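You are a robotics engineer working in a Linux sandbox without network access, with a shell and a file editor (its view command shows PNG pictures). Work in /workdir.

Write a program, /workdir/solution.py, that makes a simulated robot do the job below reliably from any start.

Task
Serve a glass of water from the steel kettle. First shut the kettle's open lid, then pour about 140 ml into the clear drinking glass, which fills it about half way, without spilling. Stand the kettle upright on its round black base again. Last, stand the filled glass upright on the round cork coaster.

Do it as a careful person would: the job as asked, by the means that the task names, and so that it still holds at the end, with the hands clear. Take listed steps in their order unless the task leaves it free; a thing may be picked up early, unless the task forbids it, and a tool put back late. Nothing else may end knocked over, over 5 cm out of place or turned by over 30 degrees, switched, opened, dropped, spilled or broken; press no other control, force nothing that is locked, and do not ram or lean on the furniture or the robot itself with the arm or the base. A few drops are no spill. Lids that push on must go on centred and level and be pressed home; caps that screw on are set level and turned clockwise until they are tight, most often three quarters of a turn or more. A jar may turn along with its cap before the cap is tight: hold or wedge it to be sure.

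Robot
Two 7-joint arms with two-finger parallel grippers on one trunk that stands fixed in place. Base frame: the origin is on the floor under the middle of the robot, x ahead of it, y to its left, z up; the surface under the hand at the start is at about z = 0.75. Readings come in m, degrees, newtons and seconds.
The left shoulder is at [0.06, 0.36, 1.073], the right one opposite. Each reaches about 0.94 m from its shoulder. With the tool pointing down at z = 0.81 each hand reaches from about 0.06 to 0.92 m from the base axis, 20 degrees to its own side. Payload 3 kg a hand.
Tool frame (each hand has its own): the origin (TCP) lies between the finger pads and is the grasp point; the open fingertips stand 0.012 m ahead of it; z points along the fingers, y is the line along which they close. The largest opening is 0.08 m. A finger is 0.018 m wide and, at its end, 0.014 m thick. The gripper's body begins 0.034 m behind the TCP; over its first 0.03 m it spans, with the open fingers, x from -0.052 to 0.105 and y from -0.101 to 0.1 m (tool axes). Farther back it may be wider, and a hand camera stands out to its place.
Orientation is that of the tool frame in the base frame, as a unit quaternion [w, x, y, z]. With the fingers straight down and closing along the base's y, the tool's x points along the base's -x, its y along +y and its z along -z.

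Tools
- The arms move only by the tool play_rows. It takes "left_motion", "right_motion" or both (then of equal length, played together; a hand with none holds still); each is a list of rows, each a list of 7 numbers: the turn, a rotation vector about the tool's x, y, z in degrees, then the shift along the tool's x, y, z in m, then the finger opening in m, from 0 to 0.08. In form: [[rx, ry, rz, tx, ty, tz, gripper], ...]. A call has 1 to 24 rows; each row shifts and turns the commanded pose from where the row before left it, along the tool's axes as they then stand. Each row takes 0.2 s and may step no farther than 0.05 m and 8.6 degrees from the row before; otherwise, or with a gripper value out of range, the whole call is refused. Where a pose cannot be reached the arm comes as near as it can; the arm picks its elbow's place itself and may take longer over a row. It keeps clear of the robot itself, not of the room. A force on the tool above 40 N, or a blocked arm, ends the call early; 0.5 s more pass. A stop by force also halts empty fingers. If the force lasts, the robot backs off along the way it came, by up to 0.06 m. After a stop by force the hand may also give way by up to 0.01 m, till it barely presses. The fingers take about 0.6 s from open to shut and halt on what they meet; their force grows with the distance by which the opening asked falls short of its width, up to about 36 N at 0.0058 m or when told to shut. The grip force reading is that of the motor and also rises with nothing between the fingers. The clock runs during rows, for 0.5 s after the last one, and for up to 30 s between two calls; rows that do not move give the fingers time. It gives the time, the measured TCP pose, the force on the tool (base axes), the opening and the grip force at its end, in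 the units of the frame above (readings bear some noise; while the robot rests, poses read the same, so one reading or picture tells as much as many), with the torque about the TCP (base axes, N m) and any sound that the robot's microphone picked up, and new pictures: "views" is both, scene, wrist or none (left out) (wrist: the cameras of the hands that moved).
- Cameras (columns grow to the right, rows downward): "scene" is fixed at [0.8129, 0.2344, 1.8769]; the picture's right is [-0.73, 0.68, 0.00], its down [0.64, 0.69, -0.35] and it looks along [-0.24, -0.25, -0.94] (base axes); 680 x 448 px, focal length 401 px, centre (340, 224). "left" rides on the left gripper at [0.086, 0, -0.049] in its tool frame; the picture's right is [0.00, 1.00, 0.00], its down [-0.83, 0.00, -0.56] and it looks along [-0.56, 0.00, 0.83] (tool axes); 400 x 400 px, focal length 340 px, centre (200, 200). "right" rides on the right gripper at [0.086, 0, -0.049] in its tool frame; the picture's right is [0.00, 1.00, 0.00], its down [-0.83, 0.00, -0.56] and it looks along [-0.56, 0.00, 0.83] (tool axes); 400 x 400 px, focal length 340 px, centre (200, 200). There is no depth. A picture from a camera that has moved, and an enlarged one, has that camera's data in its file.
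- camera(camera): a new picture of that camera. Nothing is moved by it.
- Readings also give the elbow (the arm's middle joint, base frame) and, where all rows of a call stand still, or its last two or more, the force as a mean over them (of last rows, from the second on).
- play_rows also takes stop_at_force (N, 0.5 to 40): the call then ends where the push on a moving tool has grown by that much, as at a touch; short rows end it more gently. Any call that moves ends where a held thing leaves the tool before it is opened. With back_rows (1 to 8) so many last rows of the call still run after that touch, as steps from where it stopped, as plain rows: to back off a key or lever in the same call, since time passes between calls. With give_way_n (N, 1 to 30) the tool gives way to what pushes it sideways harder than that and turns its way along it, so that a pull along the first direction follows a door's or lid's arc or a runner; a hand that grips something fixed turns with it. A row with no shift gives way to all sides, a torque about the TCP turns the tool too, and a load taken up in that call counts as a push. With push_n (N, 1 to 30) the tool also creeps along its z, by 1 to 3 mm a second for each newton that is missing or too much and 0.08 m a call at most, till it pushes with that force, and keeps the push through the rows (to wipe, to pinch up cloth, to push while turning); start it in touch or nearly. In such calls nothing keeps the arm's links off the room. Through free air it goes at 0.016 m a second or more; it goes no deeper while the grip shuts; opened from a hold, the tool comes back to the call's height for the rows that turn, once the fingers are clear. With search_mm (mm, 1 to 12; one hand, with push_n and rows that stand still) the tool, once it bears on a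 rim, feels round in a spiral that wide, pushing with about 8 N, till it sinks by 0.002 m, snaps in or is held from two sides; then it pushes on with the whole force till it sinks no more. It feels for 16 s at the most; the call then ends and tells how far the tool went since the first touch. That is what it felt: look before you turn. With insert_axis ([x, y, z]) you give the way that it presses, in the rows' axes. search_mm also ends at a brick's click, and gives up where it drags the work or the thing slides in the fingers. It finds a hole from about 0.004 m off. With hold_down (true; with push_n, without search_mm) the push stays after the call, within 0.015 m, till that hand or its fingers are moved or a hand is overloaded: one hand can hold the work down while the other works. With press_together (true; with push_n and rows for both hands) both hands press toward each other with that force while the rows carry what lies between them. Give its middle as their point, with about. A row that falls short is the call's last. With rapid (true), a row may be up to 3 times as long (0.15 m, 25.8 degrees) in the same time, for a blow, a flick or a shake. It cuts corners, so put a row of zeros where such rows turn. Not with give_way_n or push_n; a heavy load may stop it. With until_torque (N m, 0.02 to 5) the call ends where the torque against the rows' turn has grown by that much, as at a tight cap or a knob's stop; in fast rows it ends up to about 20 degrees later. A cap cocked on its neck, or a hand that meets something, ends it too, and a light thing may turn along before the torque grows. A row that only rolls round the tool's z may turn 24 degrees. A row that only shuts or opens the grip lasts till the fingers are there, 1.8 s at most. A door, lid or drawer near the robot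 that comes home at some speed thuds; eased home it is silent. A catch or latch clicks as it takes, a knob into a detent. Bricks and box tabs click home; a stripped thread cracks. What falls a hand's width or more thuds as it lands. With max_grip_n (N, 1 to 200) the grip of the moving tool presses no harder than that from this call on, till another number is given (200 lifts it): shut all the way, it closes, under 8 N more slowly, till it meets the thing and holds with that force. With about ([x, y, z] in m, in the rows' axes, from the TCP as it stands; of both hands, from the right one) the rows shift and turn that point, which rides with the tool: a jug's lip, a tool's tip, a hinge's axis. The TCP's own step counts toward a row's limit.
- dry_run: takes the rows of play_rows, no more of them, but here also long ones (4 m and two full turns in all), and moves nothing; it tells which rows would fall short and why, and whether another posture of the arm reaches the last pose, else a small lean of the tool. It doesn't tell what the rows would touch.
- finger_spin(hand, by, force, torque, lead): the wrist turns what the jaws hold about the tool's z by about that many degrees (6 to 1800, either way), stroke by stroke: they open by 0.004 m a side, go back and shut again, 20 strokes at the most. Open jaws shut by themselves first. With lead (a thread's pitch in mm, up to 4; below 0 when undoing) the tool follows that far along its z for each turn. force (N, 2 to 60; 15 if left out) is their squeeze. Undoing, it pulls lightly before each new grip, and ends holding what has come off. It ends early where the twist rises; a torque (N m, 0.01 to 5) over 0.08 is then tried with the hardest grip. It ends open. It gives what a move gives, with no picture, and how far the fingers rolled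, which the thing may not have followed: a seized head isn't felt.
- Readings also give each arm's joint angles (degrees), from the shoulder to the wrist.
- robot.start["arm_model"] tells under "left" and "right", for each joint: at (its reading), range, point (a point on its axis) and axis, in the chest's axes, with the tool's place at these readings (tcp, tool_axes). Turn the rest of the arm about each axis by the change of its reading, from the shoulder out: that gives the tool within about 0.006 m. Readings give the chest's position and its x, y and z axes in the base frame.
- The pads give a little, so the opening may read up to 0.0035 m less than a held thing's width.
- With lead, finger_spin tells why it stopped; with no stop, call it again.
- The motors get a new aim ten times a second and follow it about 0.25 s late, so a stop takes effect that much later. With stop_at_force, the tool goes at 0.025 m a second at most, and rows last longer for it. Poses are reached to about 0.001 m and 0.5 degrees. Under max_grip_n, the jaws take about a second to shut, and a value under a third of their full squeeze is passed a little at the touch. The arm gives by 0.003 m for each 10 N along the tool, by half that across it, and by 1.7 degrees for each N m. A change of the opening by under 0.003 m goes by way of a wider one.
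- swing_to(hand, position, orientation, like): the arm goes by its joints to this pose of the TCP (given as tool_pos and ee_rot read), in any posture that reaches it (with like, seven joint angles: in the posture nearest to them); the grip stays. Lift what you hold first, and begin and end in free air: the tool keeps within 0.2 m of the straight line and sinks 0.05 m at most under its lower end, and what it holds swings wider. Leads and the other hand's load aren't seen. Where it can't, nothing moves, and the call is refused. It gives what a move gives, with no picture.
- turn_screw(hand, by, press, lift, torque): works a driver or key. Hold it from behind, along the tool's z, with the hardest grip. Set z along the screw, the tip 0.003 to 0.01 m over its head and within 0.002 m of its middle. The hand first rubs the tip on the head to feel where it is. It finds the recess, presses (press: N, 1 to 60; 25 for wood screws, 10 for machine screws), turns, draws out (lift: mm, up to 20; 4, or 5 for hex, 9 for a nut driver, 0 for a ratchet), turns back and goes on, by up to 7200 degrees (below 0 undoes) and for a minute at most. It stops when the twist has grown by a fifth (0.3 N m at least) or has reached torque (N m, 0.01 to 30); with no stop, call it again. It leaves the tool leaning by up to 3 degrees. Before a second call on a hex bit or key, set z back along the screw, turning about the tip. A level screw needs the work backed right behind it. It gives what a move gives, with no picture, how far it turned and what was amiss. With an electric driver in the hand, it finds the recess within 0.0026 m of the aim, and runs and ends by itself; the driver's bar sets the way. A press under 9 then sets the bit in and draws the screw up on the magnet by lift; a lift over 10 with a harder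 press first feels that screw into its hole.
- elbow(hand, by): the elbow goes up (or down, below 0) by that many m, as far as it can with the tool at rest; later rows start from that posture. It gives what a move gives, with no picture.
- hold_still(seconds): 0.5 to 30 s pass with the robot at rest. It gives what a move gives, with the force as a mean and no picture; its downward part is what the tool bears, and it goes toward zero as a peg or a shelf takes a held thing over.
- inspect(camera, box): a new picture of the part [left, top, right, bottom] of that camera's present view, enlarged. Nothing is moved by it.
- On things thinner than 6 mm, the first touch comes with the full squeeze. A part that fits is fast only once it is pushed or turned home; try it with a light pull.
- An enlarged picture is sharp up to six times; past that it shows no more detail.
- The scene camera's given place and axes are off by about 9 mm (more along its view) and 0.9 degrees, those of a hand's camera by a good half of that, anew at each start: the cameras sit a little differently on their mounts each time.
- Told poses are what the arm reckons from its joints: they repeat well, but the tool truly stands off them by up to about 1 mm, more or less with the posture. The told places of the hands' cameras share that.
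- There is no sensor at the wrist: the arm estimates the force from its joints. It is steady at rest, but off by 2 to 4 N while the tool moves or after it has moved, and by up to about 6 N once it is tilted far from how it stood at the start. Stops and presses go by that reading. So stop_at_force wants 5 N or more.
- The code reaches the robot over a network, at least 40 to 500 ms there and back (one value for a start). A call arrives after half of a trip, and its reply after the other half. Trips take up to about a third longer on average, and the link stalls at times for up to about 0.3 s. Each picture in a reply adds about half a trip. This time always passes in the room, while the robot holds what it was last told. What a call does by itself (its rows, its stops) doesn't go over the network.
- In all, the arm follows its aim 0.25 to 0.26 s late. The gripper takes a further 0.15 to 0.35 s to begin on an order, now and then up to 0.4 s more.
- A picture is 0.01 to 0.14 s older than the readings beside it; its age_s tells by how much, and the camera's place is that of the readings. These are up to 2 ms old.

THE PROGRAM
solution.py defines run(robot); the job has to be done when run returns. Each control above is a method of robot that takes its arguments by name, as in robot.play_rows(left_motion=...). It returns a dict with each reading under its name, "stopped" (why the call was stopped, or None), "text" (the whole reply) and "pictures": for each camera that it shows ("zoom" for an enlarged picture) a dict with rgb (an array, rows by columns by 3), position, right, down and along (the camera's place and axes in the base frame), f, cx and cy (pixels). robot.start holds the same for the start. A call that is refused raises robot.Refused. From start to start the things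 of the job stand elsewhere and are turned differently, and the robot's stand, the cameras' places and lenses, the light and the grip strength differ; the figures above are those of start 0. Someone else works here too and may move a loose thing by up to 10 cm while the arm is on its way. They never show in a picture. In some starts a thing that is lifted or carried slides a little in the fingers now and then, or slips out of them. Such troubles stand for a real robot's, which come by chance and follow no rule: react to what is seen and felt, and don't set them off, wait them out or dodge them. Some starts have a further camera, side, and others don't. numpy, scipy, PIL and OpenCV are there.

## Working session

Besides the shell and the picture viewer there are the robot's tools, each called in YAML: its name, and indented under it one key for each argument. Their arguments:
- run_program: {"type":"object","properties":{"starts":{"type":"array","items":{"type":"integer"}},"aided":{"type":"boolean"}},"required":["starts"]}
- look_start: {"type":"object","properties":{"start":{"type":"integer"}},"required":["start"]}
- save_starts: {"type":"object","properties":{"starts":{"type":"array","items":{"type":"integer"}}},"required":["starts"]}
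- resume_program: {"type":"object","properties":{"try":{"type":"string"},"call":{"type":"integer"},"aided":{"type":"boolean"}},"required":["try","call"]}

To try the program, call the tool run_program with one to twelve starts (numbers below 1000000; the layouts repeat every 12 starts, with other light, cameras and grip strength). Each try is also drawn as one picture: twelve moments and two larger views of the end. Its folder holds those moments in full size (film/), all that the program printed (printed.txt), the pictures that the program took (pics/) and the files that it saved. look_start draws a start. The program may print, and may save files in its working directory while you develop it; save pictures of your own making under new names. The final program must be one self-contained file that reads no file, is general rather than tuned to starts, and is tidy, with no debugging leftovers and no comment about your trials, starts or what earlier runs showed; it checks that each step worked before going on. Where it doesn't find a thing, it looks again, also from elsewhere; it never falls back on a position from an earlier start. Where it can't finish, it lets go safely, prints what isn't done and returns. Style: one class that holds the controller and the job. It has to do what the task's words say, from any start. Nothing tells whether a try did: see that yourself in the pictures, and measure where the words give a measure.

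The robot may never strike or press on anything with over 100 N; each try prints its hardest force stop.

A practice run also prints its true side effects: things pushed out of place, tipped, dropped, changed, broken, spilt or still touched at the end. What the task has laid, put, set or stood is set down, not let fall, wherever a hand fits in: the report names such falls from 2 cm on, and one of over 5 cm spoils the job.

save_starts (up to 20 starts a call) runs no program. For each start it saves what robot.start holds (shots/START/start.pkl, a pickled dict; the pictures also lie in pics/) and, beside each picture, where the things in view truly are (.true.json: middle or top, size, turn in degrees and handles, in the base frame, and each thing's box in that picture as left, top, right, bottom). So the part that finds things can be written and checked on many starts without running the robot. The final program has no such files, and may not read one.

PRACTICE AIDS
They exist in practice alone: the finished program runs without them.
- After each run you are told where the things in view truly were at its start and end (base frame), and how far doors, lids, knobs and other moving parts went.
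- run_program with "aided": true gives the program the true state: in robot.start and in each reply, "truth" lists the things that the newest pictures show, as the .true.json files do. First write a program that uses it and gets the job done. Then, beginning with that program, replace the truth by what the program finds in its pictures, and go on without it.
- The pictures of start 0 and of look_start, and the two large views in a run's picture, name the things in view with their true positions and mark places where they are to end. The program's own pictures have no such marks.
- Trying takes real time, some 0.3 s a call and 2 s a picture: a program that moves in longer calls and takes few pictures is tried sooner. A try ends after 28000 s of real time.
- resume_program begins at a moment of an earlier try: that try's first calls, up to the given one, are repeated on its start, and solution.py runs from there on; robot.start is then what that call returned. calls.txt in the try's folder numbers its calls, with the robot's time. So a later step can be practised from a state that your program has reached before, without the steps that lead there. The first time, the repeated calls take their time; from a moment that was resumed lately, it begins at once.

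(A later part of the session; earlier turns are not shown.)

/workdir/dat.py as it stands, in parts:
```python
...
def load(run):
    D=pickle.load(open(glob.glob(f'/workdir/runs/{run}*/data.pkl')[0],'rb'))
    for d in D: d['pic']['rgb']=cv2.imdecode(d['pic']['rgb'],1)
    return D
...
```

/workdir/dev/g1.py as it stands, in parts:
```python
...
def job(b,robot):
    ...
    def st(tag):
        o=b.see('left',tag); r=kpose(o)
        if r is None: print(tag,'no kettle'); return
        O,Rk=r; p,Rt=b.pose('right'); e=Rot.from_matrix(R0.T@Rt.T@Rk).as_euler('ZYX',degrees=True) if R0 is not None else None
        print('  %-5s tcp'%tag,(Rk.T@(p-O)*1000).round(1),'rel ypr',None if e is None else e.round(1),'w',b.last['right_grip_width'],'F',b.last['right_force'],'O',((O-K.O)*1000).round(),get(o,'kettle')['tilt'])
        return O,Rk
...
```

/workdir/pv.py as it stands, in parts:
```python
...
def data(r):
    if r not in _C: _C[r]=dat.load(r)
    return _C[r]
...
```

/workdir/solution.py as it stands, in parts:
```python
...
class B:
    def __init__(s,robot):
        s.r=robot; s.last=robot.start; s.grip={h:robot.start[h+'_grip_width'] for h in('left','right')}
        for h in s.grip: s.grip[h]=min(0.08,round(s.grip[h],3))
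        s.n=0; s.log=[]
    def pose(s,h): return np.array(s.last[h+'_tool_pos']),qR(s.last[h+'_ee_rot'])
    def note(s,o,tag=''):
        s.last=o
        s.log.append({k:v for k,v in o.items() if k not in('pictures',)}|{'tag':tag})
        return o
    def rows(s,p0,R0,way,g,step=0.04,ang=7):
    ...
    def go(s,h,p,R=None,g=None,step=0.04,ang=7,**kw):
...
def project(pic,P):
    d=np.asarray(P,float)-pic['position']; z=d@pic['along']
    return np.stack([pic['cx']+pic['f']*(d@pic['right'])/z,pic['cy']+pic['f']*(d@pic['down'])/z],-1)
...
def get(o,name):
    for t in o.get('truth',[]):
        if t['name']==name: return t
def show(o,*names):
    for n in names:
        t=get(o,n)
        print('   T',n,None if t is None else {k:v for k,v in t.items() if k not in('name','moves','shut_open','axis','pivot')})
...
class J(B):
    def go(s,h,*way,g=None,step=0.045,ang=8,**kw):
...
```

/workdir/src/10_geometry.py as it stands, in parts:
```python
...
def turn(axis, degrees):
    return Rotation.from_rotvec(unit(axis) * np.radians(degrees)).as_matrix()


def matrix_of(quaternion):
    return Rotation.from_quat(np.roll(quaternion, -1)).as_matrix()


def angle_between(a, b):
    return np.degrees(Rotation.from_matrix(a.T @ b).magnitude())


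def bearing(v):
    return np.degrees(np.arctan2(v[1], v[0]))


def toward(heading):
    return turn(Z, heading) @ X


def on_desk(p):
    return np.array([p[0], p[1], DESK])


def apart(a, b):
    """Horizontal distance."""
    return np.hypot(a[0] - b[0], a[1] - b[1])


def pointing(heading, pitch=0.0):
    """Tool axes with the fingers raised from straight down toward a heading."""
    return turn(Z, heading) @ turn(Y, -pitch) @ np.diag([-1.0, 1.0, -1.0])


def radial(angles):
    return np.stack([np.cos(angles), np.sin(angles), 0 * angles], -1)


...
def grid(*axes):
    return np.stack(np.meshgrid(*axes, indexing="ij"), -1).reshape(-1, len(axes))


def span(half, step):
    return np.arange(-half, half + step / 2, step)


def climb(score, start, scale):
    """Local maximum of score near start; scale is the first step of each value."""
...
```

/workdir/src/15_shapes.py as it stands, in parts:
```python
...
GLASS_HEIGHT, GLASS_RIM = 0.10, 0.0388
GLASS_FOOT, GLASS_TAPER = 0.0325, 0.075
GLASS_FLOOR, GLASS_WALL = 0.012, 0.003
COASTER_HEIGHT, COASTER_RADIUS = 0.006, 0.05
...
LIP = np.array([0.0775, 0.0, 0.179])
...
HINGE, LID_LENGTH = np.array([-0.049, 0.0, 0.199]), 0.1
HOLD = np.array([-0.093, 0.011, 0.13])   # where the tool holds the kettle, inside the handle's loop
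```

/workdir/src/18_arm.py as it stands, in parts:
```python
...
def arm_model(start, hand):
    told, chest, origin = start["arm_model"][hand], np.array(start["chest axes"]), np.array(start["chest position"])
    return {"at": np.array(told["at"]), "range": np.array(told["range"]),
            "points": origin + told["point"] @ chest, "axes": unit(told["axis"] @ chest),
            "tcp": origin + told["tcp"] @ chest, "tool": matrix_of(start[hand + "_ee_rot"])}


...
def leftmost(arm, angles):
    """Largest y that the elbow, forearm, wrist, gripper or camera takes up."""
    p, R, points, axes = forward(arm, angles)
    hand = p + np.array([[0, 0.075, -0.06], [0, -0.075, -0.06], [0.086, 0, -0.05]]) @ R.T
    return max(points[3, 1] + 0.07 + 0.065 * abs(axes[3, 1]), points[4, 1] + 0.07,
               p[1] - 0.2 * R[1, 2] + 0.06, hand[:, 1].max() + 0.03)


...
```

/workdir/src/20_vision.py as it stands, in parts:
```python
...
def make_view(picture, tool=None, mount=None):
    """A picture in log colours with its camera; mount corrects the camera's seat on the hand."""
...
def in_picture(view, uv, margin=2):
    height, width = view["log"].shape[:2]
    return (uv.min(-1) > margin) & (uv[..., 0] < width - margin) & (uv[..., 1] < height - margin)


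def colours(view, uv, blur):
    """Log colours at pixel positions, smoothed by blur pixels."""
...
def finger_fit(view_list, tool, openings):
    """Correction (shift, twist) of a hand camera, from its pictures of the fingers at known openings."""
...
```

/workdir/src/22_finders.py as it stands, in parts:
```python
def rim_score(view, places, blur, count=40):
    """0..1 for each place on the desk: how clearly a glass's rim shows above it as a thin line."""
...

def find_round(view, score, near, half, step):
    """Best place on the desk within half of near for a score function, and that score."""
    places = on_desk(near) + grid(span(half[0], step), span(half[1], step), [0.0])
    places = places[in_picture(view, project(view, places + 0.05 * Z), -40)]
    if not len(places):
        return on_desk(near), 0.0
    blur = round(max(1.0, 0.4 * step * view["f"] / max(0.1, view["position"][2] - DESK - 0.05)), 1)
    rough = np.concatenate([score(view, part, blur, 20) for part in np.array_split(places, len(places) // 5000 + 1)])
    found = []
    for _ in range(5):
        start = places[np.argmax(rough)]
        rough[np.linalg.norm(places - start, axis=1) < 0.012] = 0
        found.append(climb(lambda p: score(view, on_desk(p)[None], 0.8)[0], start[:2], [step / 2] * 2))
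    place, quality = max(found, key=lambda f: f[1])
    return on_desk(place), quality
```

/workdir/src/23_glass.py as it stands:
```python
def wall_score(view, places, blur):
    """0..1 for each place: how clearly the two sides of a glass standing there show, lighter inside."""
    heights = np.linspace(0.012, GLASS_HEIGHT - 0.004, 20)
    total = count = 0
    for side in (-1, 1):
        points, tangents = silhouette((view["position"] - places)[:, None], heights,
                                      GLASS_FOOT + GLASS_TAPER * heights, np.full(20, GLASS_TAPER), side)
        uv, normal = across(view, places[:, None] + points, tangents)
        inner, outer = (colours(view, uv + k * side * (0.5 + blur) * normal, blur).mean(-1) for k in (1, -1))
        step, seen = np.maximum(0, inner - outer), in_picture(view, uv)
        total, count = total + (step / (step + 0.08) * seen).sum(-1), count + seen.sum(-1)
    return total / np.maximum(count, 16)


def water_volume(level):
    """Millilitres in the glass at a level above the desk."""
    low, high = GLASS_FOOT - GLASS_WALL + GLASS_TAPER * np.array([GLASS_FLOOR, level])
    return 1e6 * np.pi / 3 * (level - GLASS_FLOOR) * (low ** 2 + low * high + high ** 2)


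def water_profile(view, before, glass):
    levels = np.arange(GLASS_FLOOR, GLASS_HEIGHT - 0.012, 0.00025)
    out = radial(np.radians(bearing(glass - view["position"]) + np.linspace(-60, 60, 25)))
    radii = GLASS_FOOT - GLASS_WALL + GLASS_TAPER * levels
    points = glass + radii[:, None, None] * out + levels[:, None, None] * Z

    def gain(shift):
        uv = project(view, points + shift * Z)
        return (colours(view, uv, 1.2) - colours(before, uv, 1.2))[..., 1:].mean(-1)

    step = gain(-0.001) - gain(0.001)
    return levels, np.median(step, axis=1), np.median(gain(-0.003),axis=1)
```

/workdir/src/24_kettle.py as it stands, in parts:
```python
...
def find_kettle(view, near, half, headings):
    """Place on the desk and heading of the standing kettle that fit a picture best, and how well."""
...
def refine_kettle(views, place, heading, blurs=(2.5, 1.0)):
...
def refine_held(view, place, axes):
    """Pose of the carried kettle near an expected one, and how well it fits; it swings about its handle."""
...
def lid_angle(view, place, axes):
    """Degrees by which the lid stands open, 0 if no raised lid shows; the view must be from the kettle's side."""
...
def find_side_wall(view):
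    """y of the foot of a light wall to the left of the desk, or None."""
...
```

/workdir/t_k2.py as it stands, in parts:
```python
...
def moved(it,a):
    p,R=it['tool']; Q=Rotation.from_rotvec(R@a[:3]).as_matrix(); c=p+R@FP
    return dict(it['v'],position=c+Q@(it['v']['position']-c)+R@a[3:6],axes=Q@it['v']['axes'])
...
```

```bash
cd /workdir && python - <<'EOF'
s=open('src/23_glass.py').read()
s=s[:s.index('def water_profile')]
s=s.replace('def water_volume','''def side_score(view, places, blur):
    return (wall_score(view, places, blur) + rim_score(view, places, blur)) / 2


def aim_at_glass(view, glass):
    """Camera axes that put the glass of a side view at its known place, and how well it shows there."""
    def turned(angles):
        return dict(view, axes=view["axes"] @ Rotation.from_rotvec([*angles, 0]).as_matrix())

    angles = max(grid(span(0.03, 0.003), span(0.03, 0.003)), key=lambda a: side_score(turned(a), glass[None], 1.8)[0])
    angles, quality = climb(lambda a: side_score(turned(a), glass[None], 1.0)[0], angles, [0.001, 0.001])
    return turned(angles)["axes"], quality


def water_volume''')
s+='''def water_gained(view, before, glass):
    """Millilitres in the glass, from the far edge of the water that is new since before; 0 if none shows."""
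    levels = np.arange(GLASS_FLOOR, GLASS_HEIGHT - 0.012, 0.00025)
    out = radial(np.radians(bearing(glass - view["position"]) + np.linspace(-60, 60, 25)))
    points = glass + (GLASS_FOOT - GLASS_WALL + GLASS_TAPER * levels)[:, None, None] * out + levels[:, None, None] * Z

    def gain(rise):
        uv = project(view, points + rise * Z)
        return (colours(view, uv, 1.2) - colours(before, uv, 1.2)) @ [-0.3, 0.3, 1.0]

    steps = np.median(gain(-0.001) - gain(0.001), axis=1)
    if steps.max() < 0.06:
        return 0.0
    top = levels[steps >= max(0.06, 0.45 * steps.max())].max()
    return water_volume(levels[np.argmax(steps * (levels > top - 0.004))])


'''
open('src/23_glass.py','w').write(s)
s=open('src/22_finders.py').read()
s=s[:s.index('def find_round')]+'''def find_round(view, score, near, half, step):
    """The place within half of near, and level with it, that a score function rates best, and that score."""
    places = near + grid(span(half[0], step), span(half[1], step), [0.0])
    places = places[in_picture(view, project(view, places + 0.05 * Z), -40)]
    if not len(places):
        return near, 0.0
    blur = round(max(1.0, 0.4 * step * view["f"] / max(0.1, view["position"][2] - DESK - 0.05)), 1)
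    rough = np.concatenate([score(view, part, blur, 20) for part in np.array_split(places, len(places) // 5000 + 1)])
    found = []
    for _ in range(5):
        start = places[np.argmax(rough)]
        rough[np.linalg.norm(places - start, axis=1) < 0.012] = 0
        found.append(climb(lambda p: score(view, np.array([[*p, near[2]]]), 0.8)[0], start[:2], [step / 2] * 2))
    place, quality = max(found, key=lambda f: f[1])
    return np.array([*place, near[2]]), quality


'''
open('src/22_finders.py','w').write(s)
EOF
cat > src/30_job.py <<'EOF'
# ---------------------------------------------------------------- the job

TARGET_ML = 140
OPEN = 0.08
CAMERA = np.array([0.086, 0.0, -0.049])     # a hand camera's place in its tool's axes
DESK_MIDDLE, DESK_HALF = np.array([0.62, 0.02, DESK]), (0.37, 0.56)
REST = {"left": (np.array([0.38, 0.30, 1.25]), pointing(0, -10)),
        "right": (np.array([0.40, -0.50, 1.2]), pointing(-30))}
RIGHT_LOOKOUT = (np.array([0.38, -0.15, 1.25]), pointing(0, -10))
NEAR_LOOKOUTS = [REST["left"], (np.array([0.42, -0.05, 1.25]), pointing(0, -10))]
FAR_LOOKOUTS = [(np.array([0.52, 0.25, 1.25]), pointing(-20, 5)), (np.array([0.50, 0.05, 1.25]), pointing(0, 5)),
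                (np.array([0.50, 0.25, 1.22]), pointing(15, 0)), (np.array([0.48, -0.05, 1.25]), pointing(-25, 0))]
FINDERS = {"glass": (rim_score, 0.003), "coaster": (cork_score, 0.006)}     # score and search step

GRASP_HEIGHT, GRASP_BACK, CARRY_LIFT = 0.071, 0.045, 0.014
SIDEWAYS = np.array([[-1.0, 0, 0], [0, 0, -1], [0, -1, 0]])     # the tool's axes at the handle, in the kettle's
ENTRY_OPENING, HANG_OPENING = 0.02, 0.056
POUR_HEADING = 95
POUR_PATH = np.array([[0, 20, 35, 45, 55, 62],                  # tilt
                      [0.19, 0.13, 0.09, 0.065, 0.042, 0.028],  # height of the lip over the rim
                      [0.068, 0.038, 0.018, 0.016, 0.014, 0.012]])  # and how far it is short of the glass's middle
ML_PER_DEGREE = 17
WATCH_AXES = pointing(-45, 35)


class WaterServer:
    """Shuts the kettle's lid, pours a glass of water, puts the kettle back and serves the glass."""

    def __init__(self, robot):
        self.robot, self.state, self.heard = robot, robot.start, ""
        self.arms = {hand: arm_model(robot.start, hand) for hand in REST}
        self.opening = {hand: OPEN for hand in REST}
        self.mount = {hand: None for hand in REST}
        self.wall = leftmost(self.arms["left"], self.arms["left"]["at"]) + 0.05
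        self.place = {}             # glass, coaster and the kettle's base
        self.kettle = None          # place and axes while it stands
        self.in_hand = None         # its place and axes in the tool's while it's carried
        self.glass_hand = None
        self.millilitres = 0.0
        self.to_do = ["shut the lid", "pour the water", "stand the kettle on its base", "stand the glass on the coaster"]

    def run(self):
        try:
            self.calibrate()
            self.shut_lid()
            self.fill_glass()
            self.serve_glass()
        except (RuntimeError, self.robot.Refused) as trouble:
            print(f"Stopped: {trouble}")
        try:
            self.let_go()
        except (RuntimeError, self.robot.Refused) as trouble:
            print(f"The hands could not be cleared: {trouble}")
        print(f"Not done: {', '.join(self.to_do)}." if self.to_do else f"Served about {self.millilitres:.0f} ml.")

    def done(self, step):
        if step in self.to_do:
            self.to_do.remove(step)

    # ---- moving and looking

    def pose(self, hand):
        return np.array(self.state[hand + "_tool_pos"]), matrix_of(self.state[hand + "_ee_rot"])

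    def note(self, reply):
        self.state = reply
        self.heard += "".join(line for line in reply["text"].splitlines() if "heard" in line)
        return reply["stopped"]

    def try_move(self, hand, *poses, opening=None, step=0.045, degrees=8, **options):
        """Goes straight from pose to pose; gives the reason if that was stopped."""
        if opening is not None:
            self.opening[hand] = opening
        rows, (p, R) = [], self.pose(hand)
        for goal, axes in poses:
            twist = Rotation.from_matrix(R.T @ axes).as_rotvec(degrees=True)
            count = int(np.ceil(max(np.linalg.norm(goal - p) / step, np.linalg.norm(twist) / degrees, 1)))
            for _ in range(count):
                rows.append([*map(float, twist / count), *map(float, (goal - p) @ R / count), self.opening[hand]])
                R = R @ Rotation.from_rotvec(twist / count, degrees=True).as_matrix()
            p = goal
        for first in range(0, len(rows), 24):
            stopped = self.note(self.robot.play_rows(**{hand + "_motion": rows[first:first + 24]}, **options))
            if stopped:
                return stopped
        return None

    def move(self, hand, *poses, **options):
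        stopped = self.try_move(hand, *poses, **options)
        if stopped or np.linalg.norm(self.pose(hand)[0] - poses[-1][0]) > 0.012:
            raise RuntimeError(f"the {hand} hand did not get to {poses[-1][0].round(3)} ({stopped or 'out of reach'})")

    def grip(self, hand, opening, **options):
        self.opening[hand] = opening
        self.note(self.robot.play_rows(**{hand + "_motion": [[0, 0, 0, 0, 0, 0, opening]] * 2}, **options))
        return self.state[hand + "_grip_width"]

    def posture(self, hand, pose, seed=None):
        return posture(self.arms[hand], pose, seed or [0, 20, 0, 120, 0, 60, bearing(-pose[1][:, 0])], self.wall)

    def swing(self, hand, pose, seed=None):
        """Goes by the joints through free air, into a posture that keeps the elbow off the wall."""
        p, R = self.pose(hand)
        if np.linalg.norm(p - pose[0]) < 0.005 and angle_between(R, pose[1]) < 2:
            return
        angles = self.posture(hand, pose, seed)[0]
        if angles is None:
            raise RuntimeError(f"the {hand} hand cannot reach {pose[0].round(3)}")
        orientation = np.roll(Rotation.from_matrix(pose[1]).as_quat(), 1)
        stopped = self.note(self.robot.swing_to(hand=hand, position=pose[0].tolist(),
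                                                orientation=orientation.tolist(), like=angles.tolist()))
        if stopped:
            raise RuntimeError(f"the {hand} arm was stopped on its way ({stopped})")

    def rise(self, hand, height=0.22):
        p, R = self.pose(hand)
        if p[2] < DESK + height - 0.005:
            self.move(hand, (on_desk(p) + height * Z, R))

    def rest(self, hand):
        self.rise(hand)
        self.swing(hand, REST[hand])

    def look(self, hand):
        return make_view(self.robot.camera(camera=hand)["pictures"][hand], self.pose(hand), self.mount[hand])

    def calibrate(self):
        """Finds how each hand camera really sits, from the fingers in its pictures, and finds the side wall."""
        for hand, pose in (("left", REST["left"]), ("right", RIGHT_LOOKOUT)):
            for shift in (0.0, 0.08):
                self.swing(hand, (pose[0] + shift * X, pose[1]))
                widths, views = zip(*[(self.grip(hand, opening), self.look(hand)) for opening in (0.0, 0.04)])
                mount, quality = finger_fit(views, self.pose(hand), widths)
                if quality > 0.3:
                    self.mount[hand] = mount
                    break
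            self.grip(hand, OPEN)
        self.rest("right")
        self.wall = find_side_wall(self.look("left")) or self.wall

    def scan(self, *names):
        """Looks over the desk from one lookout after another until these things show."""
        self.rest("right")
        self.rise("left")
        best = {name: 0.4 for name in names}
        for name in names:
            self.place.pop(name, None)
        for lookout in NEAR_LOOKOUTS + FAR_LOOKOUTS:
            self.swing("left", lookout)
            view = self.look("left")
            for name in names:
                score, step = FINDERS[name]
                place, quality = find_round(view, score, DESK_MIDDLE, DESK_HALF, step)
                if quality > best[name]:
                    self.place[name], best[name] = place, quality
            if min(best.values()) > 0.56:
                return
        if min(best.values()) <= 0.4:
            raise RuntimeError(f"the {min(best, key=best.get)} is nowhere to be seen")

    def sight(self, view, name, least):
        """Updates a thing's place from a close view; gives by how much it changed, or None if it doesn't show."""
        score, step = FINDERS[name]
        place, quality = find_round(view, score, self.place[name], (0.12, 0.12), step / 2)
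        if quality < least:
            return None
        change, self.place[name] = apart(place, self.place[name]), place
        return change

    # ---- the lid

    def at_kettle(self, x, y, z):
        place, axes = self.kettle
        return place + axes @ [x, y, z]

    def sight_kettle(self, view, least, half=0.12):
        """Updates the standing kettle's pose from a close view; tells whether it shows."""
        place, axes = self.kettle
        place, heading, quality = find_kettle(view, place, (half, half), bearing(axes[:, 0]) + span(40, 5))
        if quality >= least:
            self.kettle = place, turn(Z, heading)
        return quality >= least

    def scan_for_kettle(self):
        self.rise("left")
        for lookout in FAR_LOOKOUTS + NEAR_LOOKOUTS:
            self.swing("left", lookout)
            place, heading, quality = find_kettle(self.look("left"), DESK_MIDDLE, DESK_HALF, np.arange(0, 360, 15))
            if quality > 0.52:
                self.kettle = place, turn(Z, heading)
                return
        raise RuntimeError("the kettle is nowhere to be seen")

    def kettle_side(self):
        """1 if the robot is on the kettle's left, -1 if on its right."""
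        place, axes = self.kettle
        return -np.sign(place @ axes[:, 1])

    def look_at_lid(self):
        """Looks at the kettle from its side and gives the lid's angle."""
        for _ in range(4):
            side, before = self.kettle_side(), self.kettle[0]
            axes = pointing(bearing(-side * self.kettle[1][:, 1]), 11)
            self.swing("left", (self.at_kettle(0, side * 0.26, 0.4) - axes @ CAMERA, axes))
            view = self.look("left")
            if not self.sight_kettle(view, 0.45):
                self.scan_for_kettle()
            elif apart(before, self.kettle[0]) < 0.03:
                return lid_angle(view, *self.kettle)
        raise RuntimeError("the kettle's lid cannot be made out")

    def push_lid(self):
        """Pushes the lid from behind with shut fingers, along its arc, until it falls and latches."""
        side = self.kettle_side()
        axes = pointing(bearing(-side * self.kettle[1][:, 1]) - side * 12, 45)
        arc = [HINGE + 0.083 * turn(Y, -angle) @ X for angle in (90, 75, 60, 45, 35, 25)]
        self.heard = ""
        self.move("left", (self.at_kettle(-0.085, 0, 0.35), axes), (self.at_kettle(-0.075, 0, 0.28), axes), opening=0.0)
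        self.try_move("left", *[(self.at_kettle(*point), axes) for point in arc], step=0.012)
        self.move("left", (self.at_kettle(0.025, 0, 0.24), axes))
        if "click" not in self.heard:
            self.try_move("left", (self.at_kettle(0.025, 0, 0.205), axes), step=0.002, stop_at_force=7)
        self.move("left", (self.at_kettle(0, side * 0.05, 0.34), axes))
        self.grip("left", OPEN)

    def shut_lid(self):
        self.scan_for_kettle()
        for pushes in range(4):
            if self.look_at_lid() == 0 and pushes:
                self.place["base"] = self.kettle[0]
                return self.done("shut the lid")
            self.push_lid()
        raise RuntimeError("the lid does not stay shut")

    # ---- the glass

    def hand_heading(self, hand, place, preferred=0.0):
        """Heading at which a hand has the most room to take or set the glass at a place, or None."""
        outline = np.vstack([grid([-0.04, 0.02, 0.08], [-0.1, 0.0, 0.1], [0.0]), [0.15, 0, 0]])

        def merit(heading):
            points = place + outline @ pointing(heading).T
            room = min(self.wall - 0.06 - points[:, 1].max(), apart(points.T, self.kettle[0]).min() - 0.075)
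            return min(room, 0.05) - 0.0002 * abs(heading - preferred)

        for heading in sorted((0, 30, -30, 60, -60, 90), key=merit, reverse=True):
            axes = pointing(heading)
            poses = [(place + GRASP_HEIGHT * Z, axes), (place + GRASP_BACK * axes[:, 0] + 0.26 * Z, axes)]
            if all(self.posture(hand, pose)[1] < 8 for pose in poses):
                return heading
        return None

    def choose_hand(self, goal):
        """The hand that takes the glass and where it brings it: to the goal, or to where the other hand takes over."""
        hands = [hand for hand in REST if self.hand_heading(hand, self.place["glass"]) is not None]
        between = [on_desk(p) for p in ([0.47, 0.0], [0.40, 0.08], [0.52, 0.12])
                   if apart(p, self.place["coaster"]) > 0.1 and apart(p, self.place["glass"]) > 0.03]
        for stop in [goal] + between:
            for hand in hands:
                if self.hand_heading(hand, stop) is not None:
                    return hand, stop
        raise RuntimeError("the glass is out of reach")

    def hover(self, hand, axes):
        """Comes down to just over the glass, looking at each height; tells whether it stayed where expected."""
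        for height, back, slack in ((0.26, 0.08, 0.04), (0.18, GRASP_BACK, 0.02), (0.125, GRASP_BACK, 0.006)):
            pose = self.place["glass"] + back * axes[:, 0] + height * Z, axes
            (self.swing if height > 0.2 else self.move)(hand, pose)
            change = self.sight(self.look(hand), "glass", 0.4 if height > 0.15 else 0.25)
            if change is None or change > slack:
                self.rise(hand)
                if change is None:
                    self.scan("glass")
                return False
        return True

    def grasp_glass(self, hand, axes):
        """Slides the fingers round the glass below its wide rim and shuts them; tells whether they hold it."""
        grasp = self.place["glass"] + GRASP_HEIGHT * Z
        stopped = (self.try_move(hand, (grasp + GRASP_BACK * axes[:, 0], axes), step=0.018)
                   or self.try_move(hand, (grasp, axes), step=0.008))
        if not stopped and 0.068 < self.grip(hand, 0.0, max_grip_n=20) < 0.0785:
            self.glass_hand = hand
            return True
        self.release_glass(hand)
        return False

    def release_glass(self, hand):
        p, R = self.pose(hand)
        self.grip(hand, OPEN, max_grip_n=200)
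        self.glass_hand = None
        self.try_move(hand, (p + GRASP_BACK * R[:, 0], R), step=0.009)
        self.rise(hand, 0.19)

    def route(self, start, end):
        """Way points for carrying the glass: along the robot's side of the desk, and not across the coaster."""
        def clearance(points):
            line = np.vstack([np.linspace(a, b, 20) for a, b in zip([start] + points, points)])
            return apart(line.T, self.place["coaster"]).min()

        near, far = sorted((start, end), key=lambda p: p[0])
        routes = [[on_desk([near[0], far[1]]), end], [end], [on_desk([far[0], near[1]]), end]]
        enough = min(0.09, apart(start, self.place["coaster"]), apart(end, self.place["coaster"]))
        return max(routes, key=lambda points: min(clearance(points), enough - 1e-6))

    def carry_glass(self, hand, goal):
        """Carries the glass low over the desk; tells whether it is still in the fingers."""
        start, axes = self.pose(hand)
        height = max(self.place["glass"][2], goal[2]) + GRASP_HEIGHT + CARRY_LIFT
        self.try_move(hand, (np.array([*start[:2], height]), axes), step=0.006)
        for point in self.route(on_desk(start), goal):
            heading = self.hand_heading(hand, point, bearing(-axes[:, 0]))
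            axes = axes if heading is None else pointing(heading)
            if not self.holds_glass(hand) or self.try_move(hand, (np.array([*point[:2], height]), axes), step=0.02, degrees=5):
                return False
        return self.holds_glass(hand)

    def holds_glass(self, hand):
        return 0.066 < self.state[hand + "_grip_width"] < 0.0795

    def set_glass_down(self, hand, floor):
        """Lowers the glass until it stands on a surface at about that height, and lets go."""
        for _ in range(2):
            p, R = self.pose(hand)
            bottom = np.array([*p[:2], floor + GRASP_HEIGHT - 0.002])
            if self.holds_glass(hand) and p[2] > bottom[2] + 0.005:
                self.try_move(hand, (bottom, R), step=0.002, stop_at_force=6)
        self.place["glass"] = np.array([*self.pose(hand)[0][:2], floor])
        self.release_glass(hand)

    def over_coaster(self, hand):
        """Centres the carried glass over the coaster; tells whether that is there."""
        for _ in range(3):
            if self.sight(self.look(hand), "coaster", 0.2) is None:
                self.place.pop("coaster")
                return False
            if apart(self.pose(hand)[0], self.place["coaster"]) < 0.004:
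                return True
            p, R = self.pose(hand)
            if self.try_move(hand, (np.array([*self.place["coaster"][:2], p[2]]), R), step=0.015):
                break
        return apart(self.pose(hand)[0], self.place["coaster"]) < 0.015

    def bring_glass(self, goal_now, tolerance):
        """Moves the glass until it is seen standing at the goal, which may change as things are moved."""
        for _ in range(10):
            if "coaster" not in self.place:
                self.scan("coaster")
            hand, stop = self.choose_hand(goal_now())
            self.rest("left" if hand == "right" else "right")
            axes = pointing(self.hand_heading(hand, self.place["glass"]))
            if not self.hover(hand, axes):
                continue
            if self.glass_at(goal_now(), tolerance):
                return self.rise(hand)
            if not self.grasp_glass(hand, axes):
                continue
            arrived = self.carry_glass(hand, stop)
            raised = arrived and stop[2] > DESK and self.over_coaster(hand)
            self.set_glass_down(hand, stop[2] if raised else DESK)
            view = self.look(hand)
            if "coaster" in self.place and apart(self.place["coaster"], self.place["glass"]) < 0.06:
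                self.sight(view, "coaster", 0.25)
            if self.sight(view, "glass", 0.45) is not None and self.glass_at(goal_now(), tolerance):
                return self.rise(hand)
        raise RuntimeError("the glass could not be brought to its place")

    def glass_at(self, goal, tolerance):
        return "coaster" in self.place and np.linalg.norm((self.place["glass"] - goal) * [1, 1, 10]) < tolerance

    def coaster_top(self):
        return self.place.get("coaster", DESK_MIDDLE) + COASTER_HEIGHT * Z

    def serve_glass(self):
        self.rest("right")
        self.scan("coaster")
        self.bring_glass(self.coaster_top, 0.012)
        self.done("stand the glass on the coaster")

    # ---- the kettle

    def watch_pose(self, place, distance, height):
        return place - distance * toward(-45) + height * Z - WATCH_AXES @ CAMERA, WATCH_AXES

    def pour_spot(self):
        """A free place before the kettle where one hand can pour and the other can watch."""
        ideal = self.kettle[0] + [-0.19, 0.16, 0]
        spots = ideal + grid(span(0.06, 0.02), span(0.04, 0.02), [0.0])
        if (abs(self.place["glass"] - ideal) < [0.062, 0.03, 0.001]).all():
            spots = np.vstack([self.place["glass"], sorted(spots, key=lambda p: apart(p, ideal))])
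        else:
            spots = sorted(spots, key=lambda p: apart(p, ideal))
        for spot in spots:
            if (apart(spot, self.place.get("coaster", Z)) > 0.105
                    and self.posture("left", self.watch_pose(spot, 0.28, 0.15))[1] < 2):
                return spot
        raise RuntimeError("there is no free place to pour")

    def handle_pose(self, x=0.0, y=0.0, z=0.0, slope=0.0):
        """Pose of the right hand at this offset from the handle's loop, its fingers sloping down."""
        return self.at_kettle(*(HOLD + [x, y, z])), self.kettle[1] @ turn(X, slope) @ SIDEWAYS

    def face_handle(self):
        """Brings the right hand level with the handle, finding the kettle on the way; tells whether it did."""
        self.grip("right", OPEN)
        self.swing("right", self.handle_pose(0.03, 0.15, 0.2, 35), [15, 30, 0, 110, -140, 65, 60])
        before, above = self.kettle[0], self.look("right")
        if not self.sight_kettle(above, 0.3) or apart(before, self.kettle[0]) > 0.03:
            return False
        self.move("right", self.handle_pose(0.03, 0.16, 0.02))
        place, heading, quality = refine_kettle([above, self.look("right")], self.kettle[0], bearing(self.kettle[1][:, 0]))
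        if quality < 0.3:
            self.move("right", self.handle_pose(0.03, 0.15, 0.2, 35))
            return False
        self.kettle = place, turn(Z, heading)
        return True

    def lift_kettle(self):
        """Spreads the fingers inside the handle's loop and lifts; tells whether the kettle's weight is felt."""
        self.move("right", self.handle_pose(y=0.06, z=0.002), self.handle_pose(y=0.045, z=0.002), opening=ENTRY_OPENING)
        self.try_move("right", self.handle_pose(y=-0.002, z=0.002), step=0.004, stop_at_force=6)
        p, R = self.pose("right")
        if np.linalg.norm(p - self.at_kettle(*HOLD)) < 0.008:
            self.grip("right", HANG_OPENING)
            free = self.state["right_force"][2]
            self.in_hand = SIDEWAYS.T @ -HOLD, SIDEWAYS.T
            self.try_move("right", (p + 0.016 * Z, R), step=0.004)
            if free - self.state["right_force"][2] > 4:
                self.place["base"] = self.kettle[0]
                return True
            self.try_move("right", (p, R), step=0.004)
        self.release_kettle()
        return False

    def release_kettle(self):
        self.grip("right", ENTRY_OPENING)
        self.in_hand = None
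        for _ in range(3):
            self.move("right", (self.pose("right")[0] * [1, 1, 0] + (DESK + HOLD[2] + 0.002) * Z, self.pose("right")[1]))
            p, R = self.pose("right")
            if not self.try_move("right", (p - 0.045 * R[:, 2], R), step=0.005, stop_at_force=6):
                break
        self.move("right", self.handle_pose(0.03, 0.16, 0.02), self.handle_pose(0.03, 0.15, 0.2, 35))

    def take_kettle(self):
        for _ in range(4):
            if self.face_handle() and self.lift_kettle():
                return
        raise RuntimeError("the kettle could not be lifted")

    def carrying(self, place, axes):
        """Pose of the right hand that gives the carried kettle this pose."""
        offset, relative = self.in_hand
        return place - axes @ relative.T @ offset, axes @ relative.T

    def carried(self):
        (p, R), (offset, relative) = self.pose("right"), self.in_hand
        return p + R @ offset, R @ relative

    def sight_carried(self, view, least):
        """Updates how the kettle hangs in the hand; tells whether it shows."""
        place, axes, quality = refine_held(view, *self.carried())
        if quality >= least:
            p, R = self.pose("right")
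            self.in_hand = R.T @ (place - p), R.T @ axes
        return quality >= least

    def pouring(self, tilt):
        height, short = (np.interp(tilt, POUR_PATH[0], row) for row in POUR_PATH[1:])
        axes = turn(Z, POUR_HEADING) @ turn(Y, tilt)
        lip = self.place["glass"] + (GLASS_HEIGHT + height) * Z - short * toward(POUR_HEADING)
        return self.carrying(lip - axes @ LIP, axes)

    def above_base(self, height):
        return self.carrying(self.place["base"] + height * Z, self.kettle[1])

    def zoom_on_glass(self, wide):
        """An enlarged picture of the glass, with the camera axes of the wide view."""
        middle = self.place["glass"] + 0.065 * Z
        uv, half = project(wide, middle), 0.09 * wide["f"] / np.linalg.norm(middle - wide["position"])
        box = np.clip([*(uv - half), *(uv + half)], 0, wide["log"].shape[0]).astype(int).tolist()
        view = make_view(self.robot.inspect(camera="left", box=box)["pictures"]["zoom"])
        return dict(view, position=wide["position"], axes=wide["axes"])

    def pour(self):
        """Tilts the kettle over the glass until the water stands at its mark; False if glass or kettle are amiss."""
        glass = self.place["glass"]
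        self.move("right", self.above_base(0.12), *map(self.pouring, POUR_PATH[0, :2]), step=0.03, degrees=5)
        wide = self.look("left")
        wide["axes"], clarity = aim_at_glass(wide, glass)
        if clarity < 0.4:
            return False
        self.move("right", *map(self.pouring, POUR_PATH[0, 2:5]), step=0.02, degrees=5)
        if not self.sight_carried(dict(self.look("left"), axes=wide["axes"]), 0.18):
            return False
        tilt = POUR_PATH[0, 4]
        self.move("right", self.pouring(tilt), step=0.01)
        before = self.zoom_on_glass(wide)

        def measure():
            view = self.zoom_on_glass(wide)
            self.millilitres = max(self.millilitres - 8, water_gained(view, before, glass), 0)
            return side_score(view, glass[None], 1.5)[0] > 0.7 * clarity

        for _ in range(4):
            flowing = False
            while tilt < 92:
                last = self.millilitres
                if not measure():
                    return False
                flowing = flowing or self.millilitres > last + 3
                missing = TARGET_ML - self.millilitres - 0.5 * max(0, self.millilitres - last)
                if missing < 4:
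                    break
                tilt += np.clip(0.45 * missing / ML_PER_DEGREE, 0.25, 1.8 if flowing else 3.0)
                self.move("right", self.pouring(tilt), step=0.01, degrees=1.0)
            self.move("right", self.pouring(tilt - 8), self.pouring(tilt - 8), self.pouring(tilt - 8), degrees=4)
            if not measure():
                return False
            if self.millilitres > TARGET_ML - 10 or tilt >= 92:
                break
            tilt -= 0.5
            self.move("right", self.pouring(tilt), step=0.01, degrees=2.0)
        return True

    def right_kettle(self):
        """Brings the kettle upright along the pouring path and back over its base."""
        tilt = np.degrees(np.arccos(min(1.0, self.carried()[1][2, 2])))
        path = [self.pouring(t) for t in POUR_PATH[0, ::-1] if t < tilt - 4] if tilt > 10 else []
        self.move("right", *path, self.above_base(0.12), step=0.03, degrees=5)

    def put_kettle_back(self):
        """Sets the kettle on its base as the left camera sees them; tells whether it is then seen seated."""
        self.right_kettle()
        self.rise("left", 0.26)
        self.move("left", self.watch_pose(self.place["base"], 0.4, 0.33))
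        view = self.look("left")
        base, quality = find_round(view, base_score, self.place["base"], (0.12, 0.12), 0.004)
        if quality > 0.35:
            self.place["base"] = base
        self.sight_carried(view, 0.3)
        self.move("right", self.above_base(0.03), self.above_base(0.008), step=0.025)
        self.try_move("right", self.above_base(-0.012), step=0.0015, stop_at_force=6)
        self.kettle = self.place["base"], self.kettle[1]
        self.release_kettle()
        return self.sight_kettle(self.look("left"), 0.45, 0.04) and apart(self.kettle[0], self.place["base"]) < 0.008

    def fill_glass(self):
        for _ in range(3):
            self.scan("glass", "coaster")
            self.bring_glass(self.pour_spot, 0.012)
            self.swing("left", self.watch_pose(self.place["glass"], 0.28, 0.28))
            self.move("left", self.watch_pose(self.place["glass"], 0.28, 0.15))
            self.take_kettle()
            poured = self.pour()
            seated = self.put_kettle_back()
            self.rest("right")
            if poured:
                if abs(self.millilitres - TARGET_ML) < 30:
                    self.done("pour the water")
                if seated:
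                    self.done("stand the kettle on its base")
                return
        raise RuntimeError("the glass could not be filled")

    def let_go(self):
        """Sets down whatever a hand still holds and takes both hands away."""
        if self.in_hand is not None:
            self.put_kettle_back()
        if self.glass_hand:
            self.set_glass_down(self.glass_hand, DESK)
        for hand in ("right", "left"):
            self.rest(hand)


def run(robot):
    WaterServer(robot).run()
EOF
cat > dev/trace.py <<'EOF'


# ================= development wrapper
import pickle as _pk, sys as _sys, time as _time, traceback as _tb
_LOG=[]; _D=[]; _TXT=[]; _T0=_time.time(); _NOW={'t':0,'truth':{}}
def _say(*a):
    _TXT.append('%6.1f '%_NOW['t']+' '.join(str(x) for x in a))
def _who():
    f=_sys._getframe(2); n=[]
    while f:
        if 'self' in f.f_locals and type(f.f_locals['self']).__name__=='WaterServer' and not f.f_code.co_name.startswith('<'): n.append(f.f_code.co_name)
        f=f.f_back
    return '/'.join(x for x in n[::-1] if x not in('run','try_move','move','look','fill_glass'))
def _f(x):
    if isinstance(x,dict): return '{}'
    if isinstance(x,(tuple,list)): return '('+' '.join(_f(y) for y in x)+')'
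    if isinstance(x,np.ndarray) and x.shape==(3,3): return 'ypr'+str(Rotation.from_matrix(x).as_euler('ZYX',degrees=True).round(1))
    if isinstance(x,np.ndarray): return str(x.round(4))
    if isinstance(x,(float,np.floating)): return '%.3f'%x
    return str(x)
class _R:
    def __init__(s,r): s._r=r; s.start=r.start; s.Refused=r.Refused; s.n=0
    def __getattr__(s,name):
        def call(**kw):
            who=_who(); s.n+=1
            try: o=getattr(s._r,name)(**kw)
            except Exception as e: _say('REFUSED',name,who,e); raise
            _NOW['t']=o.get('t',_NOW['t']); rd={k:v for k,v in o.items() if k not in('pictures','truth','arm_model')}
            _LOG.append(dict(rd,call=name,who=who,kw=kw,n=s.n,real=_time.time()-_T0))
            if 'left_tool_pos' in o: _NOW['read']=rd
            if name in('camera','inspect'):
                cam='zoom' if name=='inspect' else kw['camera']; pic=dict(o['pictures'][cam]); pic['rgb']=cv2.imencode('.png',pic['rgb'])[1]
                _D.append(dict(tag=who,cam=cam,pic=pic,truth=o.get('truth'),read=_NOW.get('read'),n=s.n))
                tt=''
                for t in o.get('truth') or []:
                    if t['name'] in('glass','coaster','kettle'):
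                        v=(tuple(t.get('centre',t.get('top'))),t.get('tilt'),t['yaw'] if t['name']=='kettle' else None)
                        if _NOW['truth'].get(t['name'])!=v: tt+=' TRUE %s %s'%(t['name'],v)
                        _NOW['truth'][t['name']]=v
                _say('#%d pic%d'%(s.n,len(_D)-1),cam,who,tt)
            else:
                h=kw.get('hand') or ('left' if 'left_motion' in kw else 'right')
                _say('#%d'%s.n,name[:5],h[0],who,o[h+'_tool_pos'],'F',o[h+'_force'],'w',o[h+'_grip_width'],('STOP '+str(o['stopped'])) if o['stopped'] else '',*[l for l in o['text'].splitlines() if 'heard' in l])
            return o
        return call
def _spy(name):
    fn=globals()[name]
    def g(*a,**k):
        r=fn(*a,**k); _say('     ',name,a[1].__name__ if name=='find_round' else '',_f(r)); return r
    globals()[name]=g
for _n in('find_round','find_kettle','refine_held','finger_fit','find_side_wall','lid_angle','water_gained','aim_at_glass'): _spy(_n)
def run(robot):
    w=WaterServer(_R(robot))
    try: w.run()
    except Exception: _say(_tb.format_exc()); print(_tb.format_exc())
    finally:
        _pk.dump(_D,open('data.pkl','wb')); _pk.dump(_LOG,open('log.pkl','wb')); _pk.dump({'mount':w.mount,'arms':w.arms,'wall':w.wall},open('state.pkl','wb'))
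        open('trace.txt','w').write('\n'.join(_TXT)+'\n'); print('t',_NOW['t'],'real',round(_time.time()-_T0))
EOF
cat > build.sh <<'EOF'
#!/bin/sh
# ./build.sh [dev files to append]
cd /workdir; cat src/*.py "$@" > solution.py; python -m py_compile solution.py && wc -l solution.py
EOF
chmod +x build.sh; tail -c 200 src/15_shapes.py | cat -A | tail -3; printf '\n\n' >> src/15_shapes.py; ./build.sh dev/trace.py; python - <<'EOF'
import pickle,numpy as np
exec(open('/workdir/solution.py').read())
for r in ('012_start11',):
    D=pickle.load(open(f'/workdir/runs/{r}/data.pkl','rb'))
    for d in D:
        if d['tag'] in('w3','w3_z'): print({k:v for k,v in d['pic'].items() if k!='rgb'})
EOF
python -m pyflakes solution.py 2>&1 | head
```

```text
OUT_ROOT = np.array([0.058, 0.0173, 0.18])$
HINGE, LID_LENGTH = np.array([-0.049, 0.0, 0.199]), 0.1$
HOLD = np.array([-0.093, 0.011, 0.13])   # where the tool holds the kettle, inside the handle's loop$
1113 solution.py
{'position': array([0.4358, 0.3939, 0.9005]), 'right': array([ 0.7064,  0.7078, -0.0008]), 'down': array([ 0.2549, -0.2533,  0.9333]), 'along': array([ 0.6604, -0.6594, -0.3593]), 'f': 339.6, 'cx': 200.0, 'cy': 200.0, 'age_s': 0.039}
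{'position': array([0.4357, 0.394 , 0.9005]), 'right': array([ 0.7064,  0.7078, -0.0008]), 'down': array([ 0.2548, -0.2533,  0.9333]), 'along': array([ 0.6604, -0.6594, -0.3592]), 'f': 650.0, 'cx': 202.9, 'cy': 165.6, 'age_s': 0.029}
python3.13: No module named pyflakes
```

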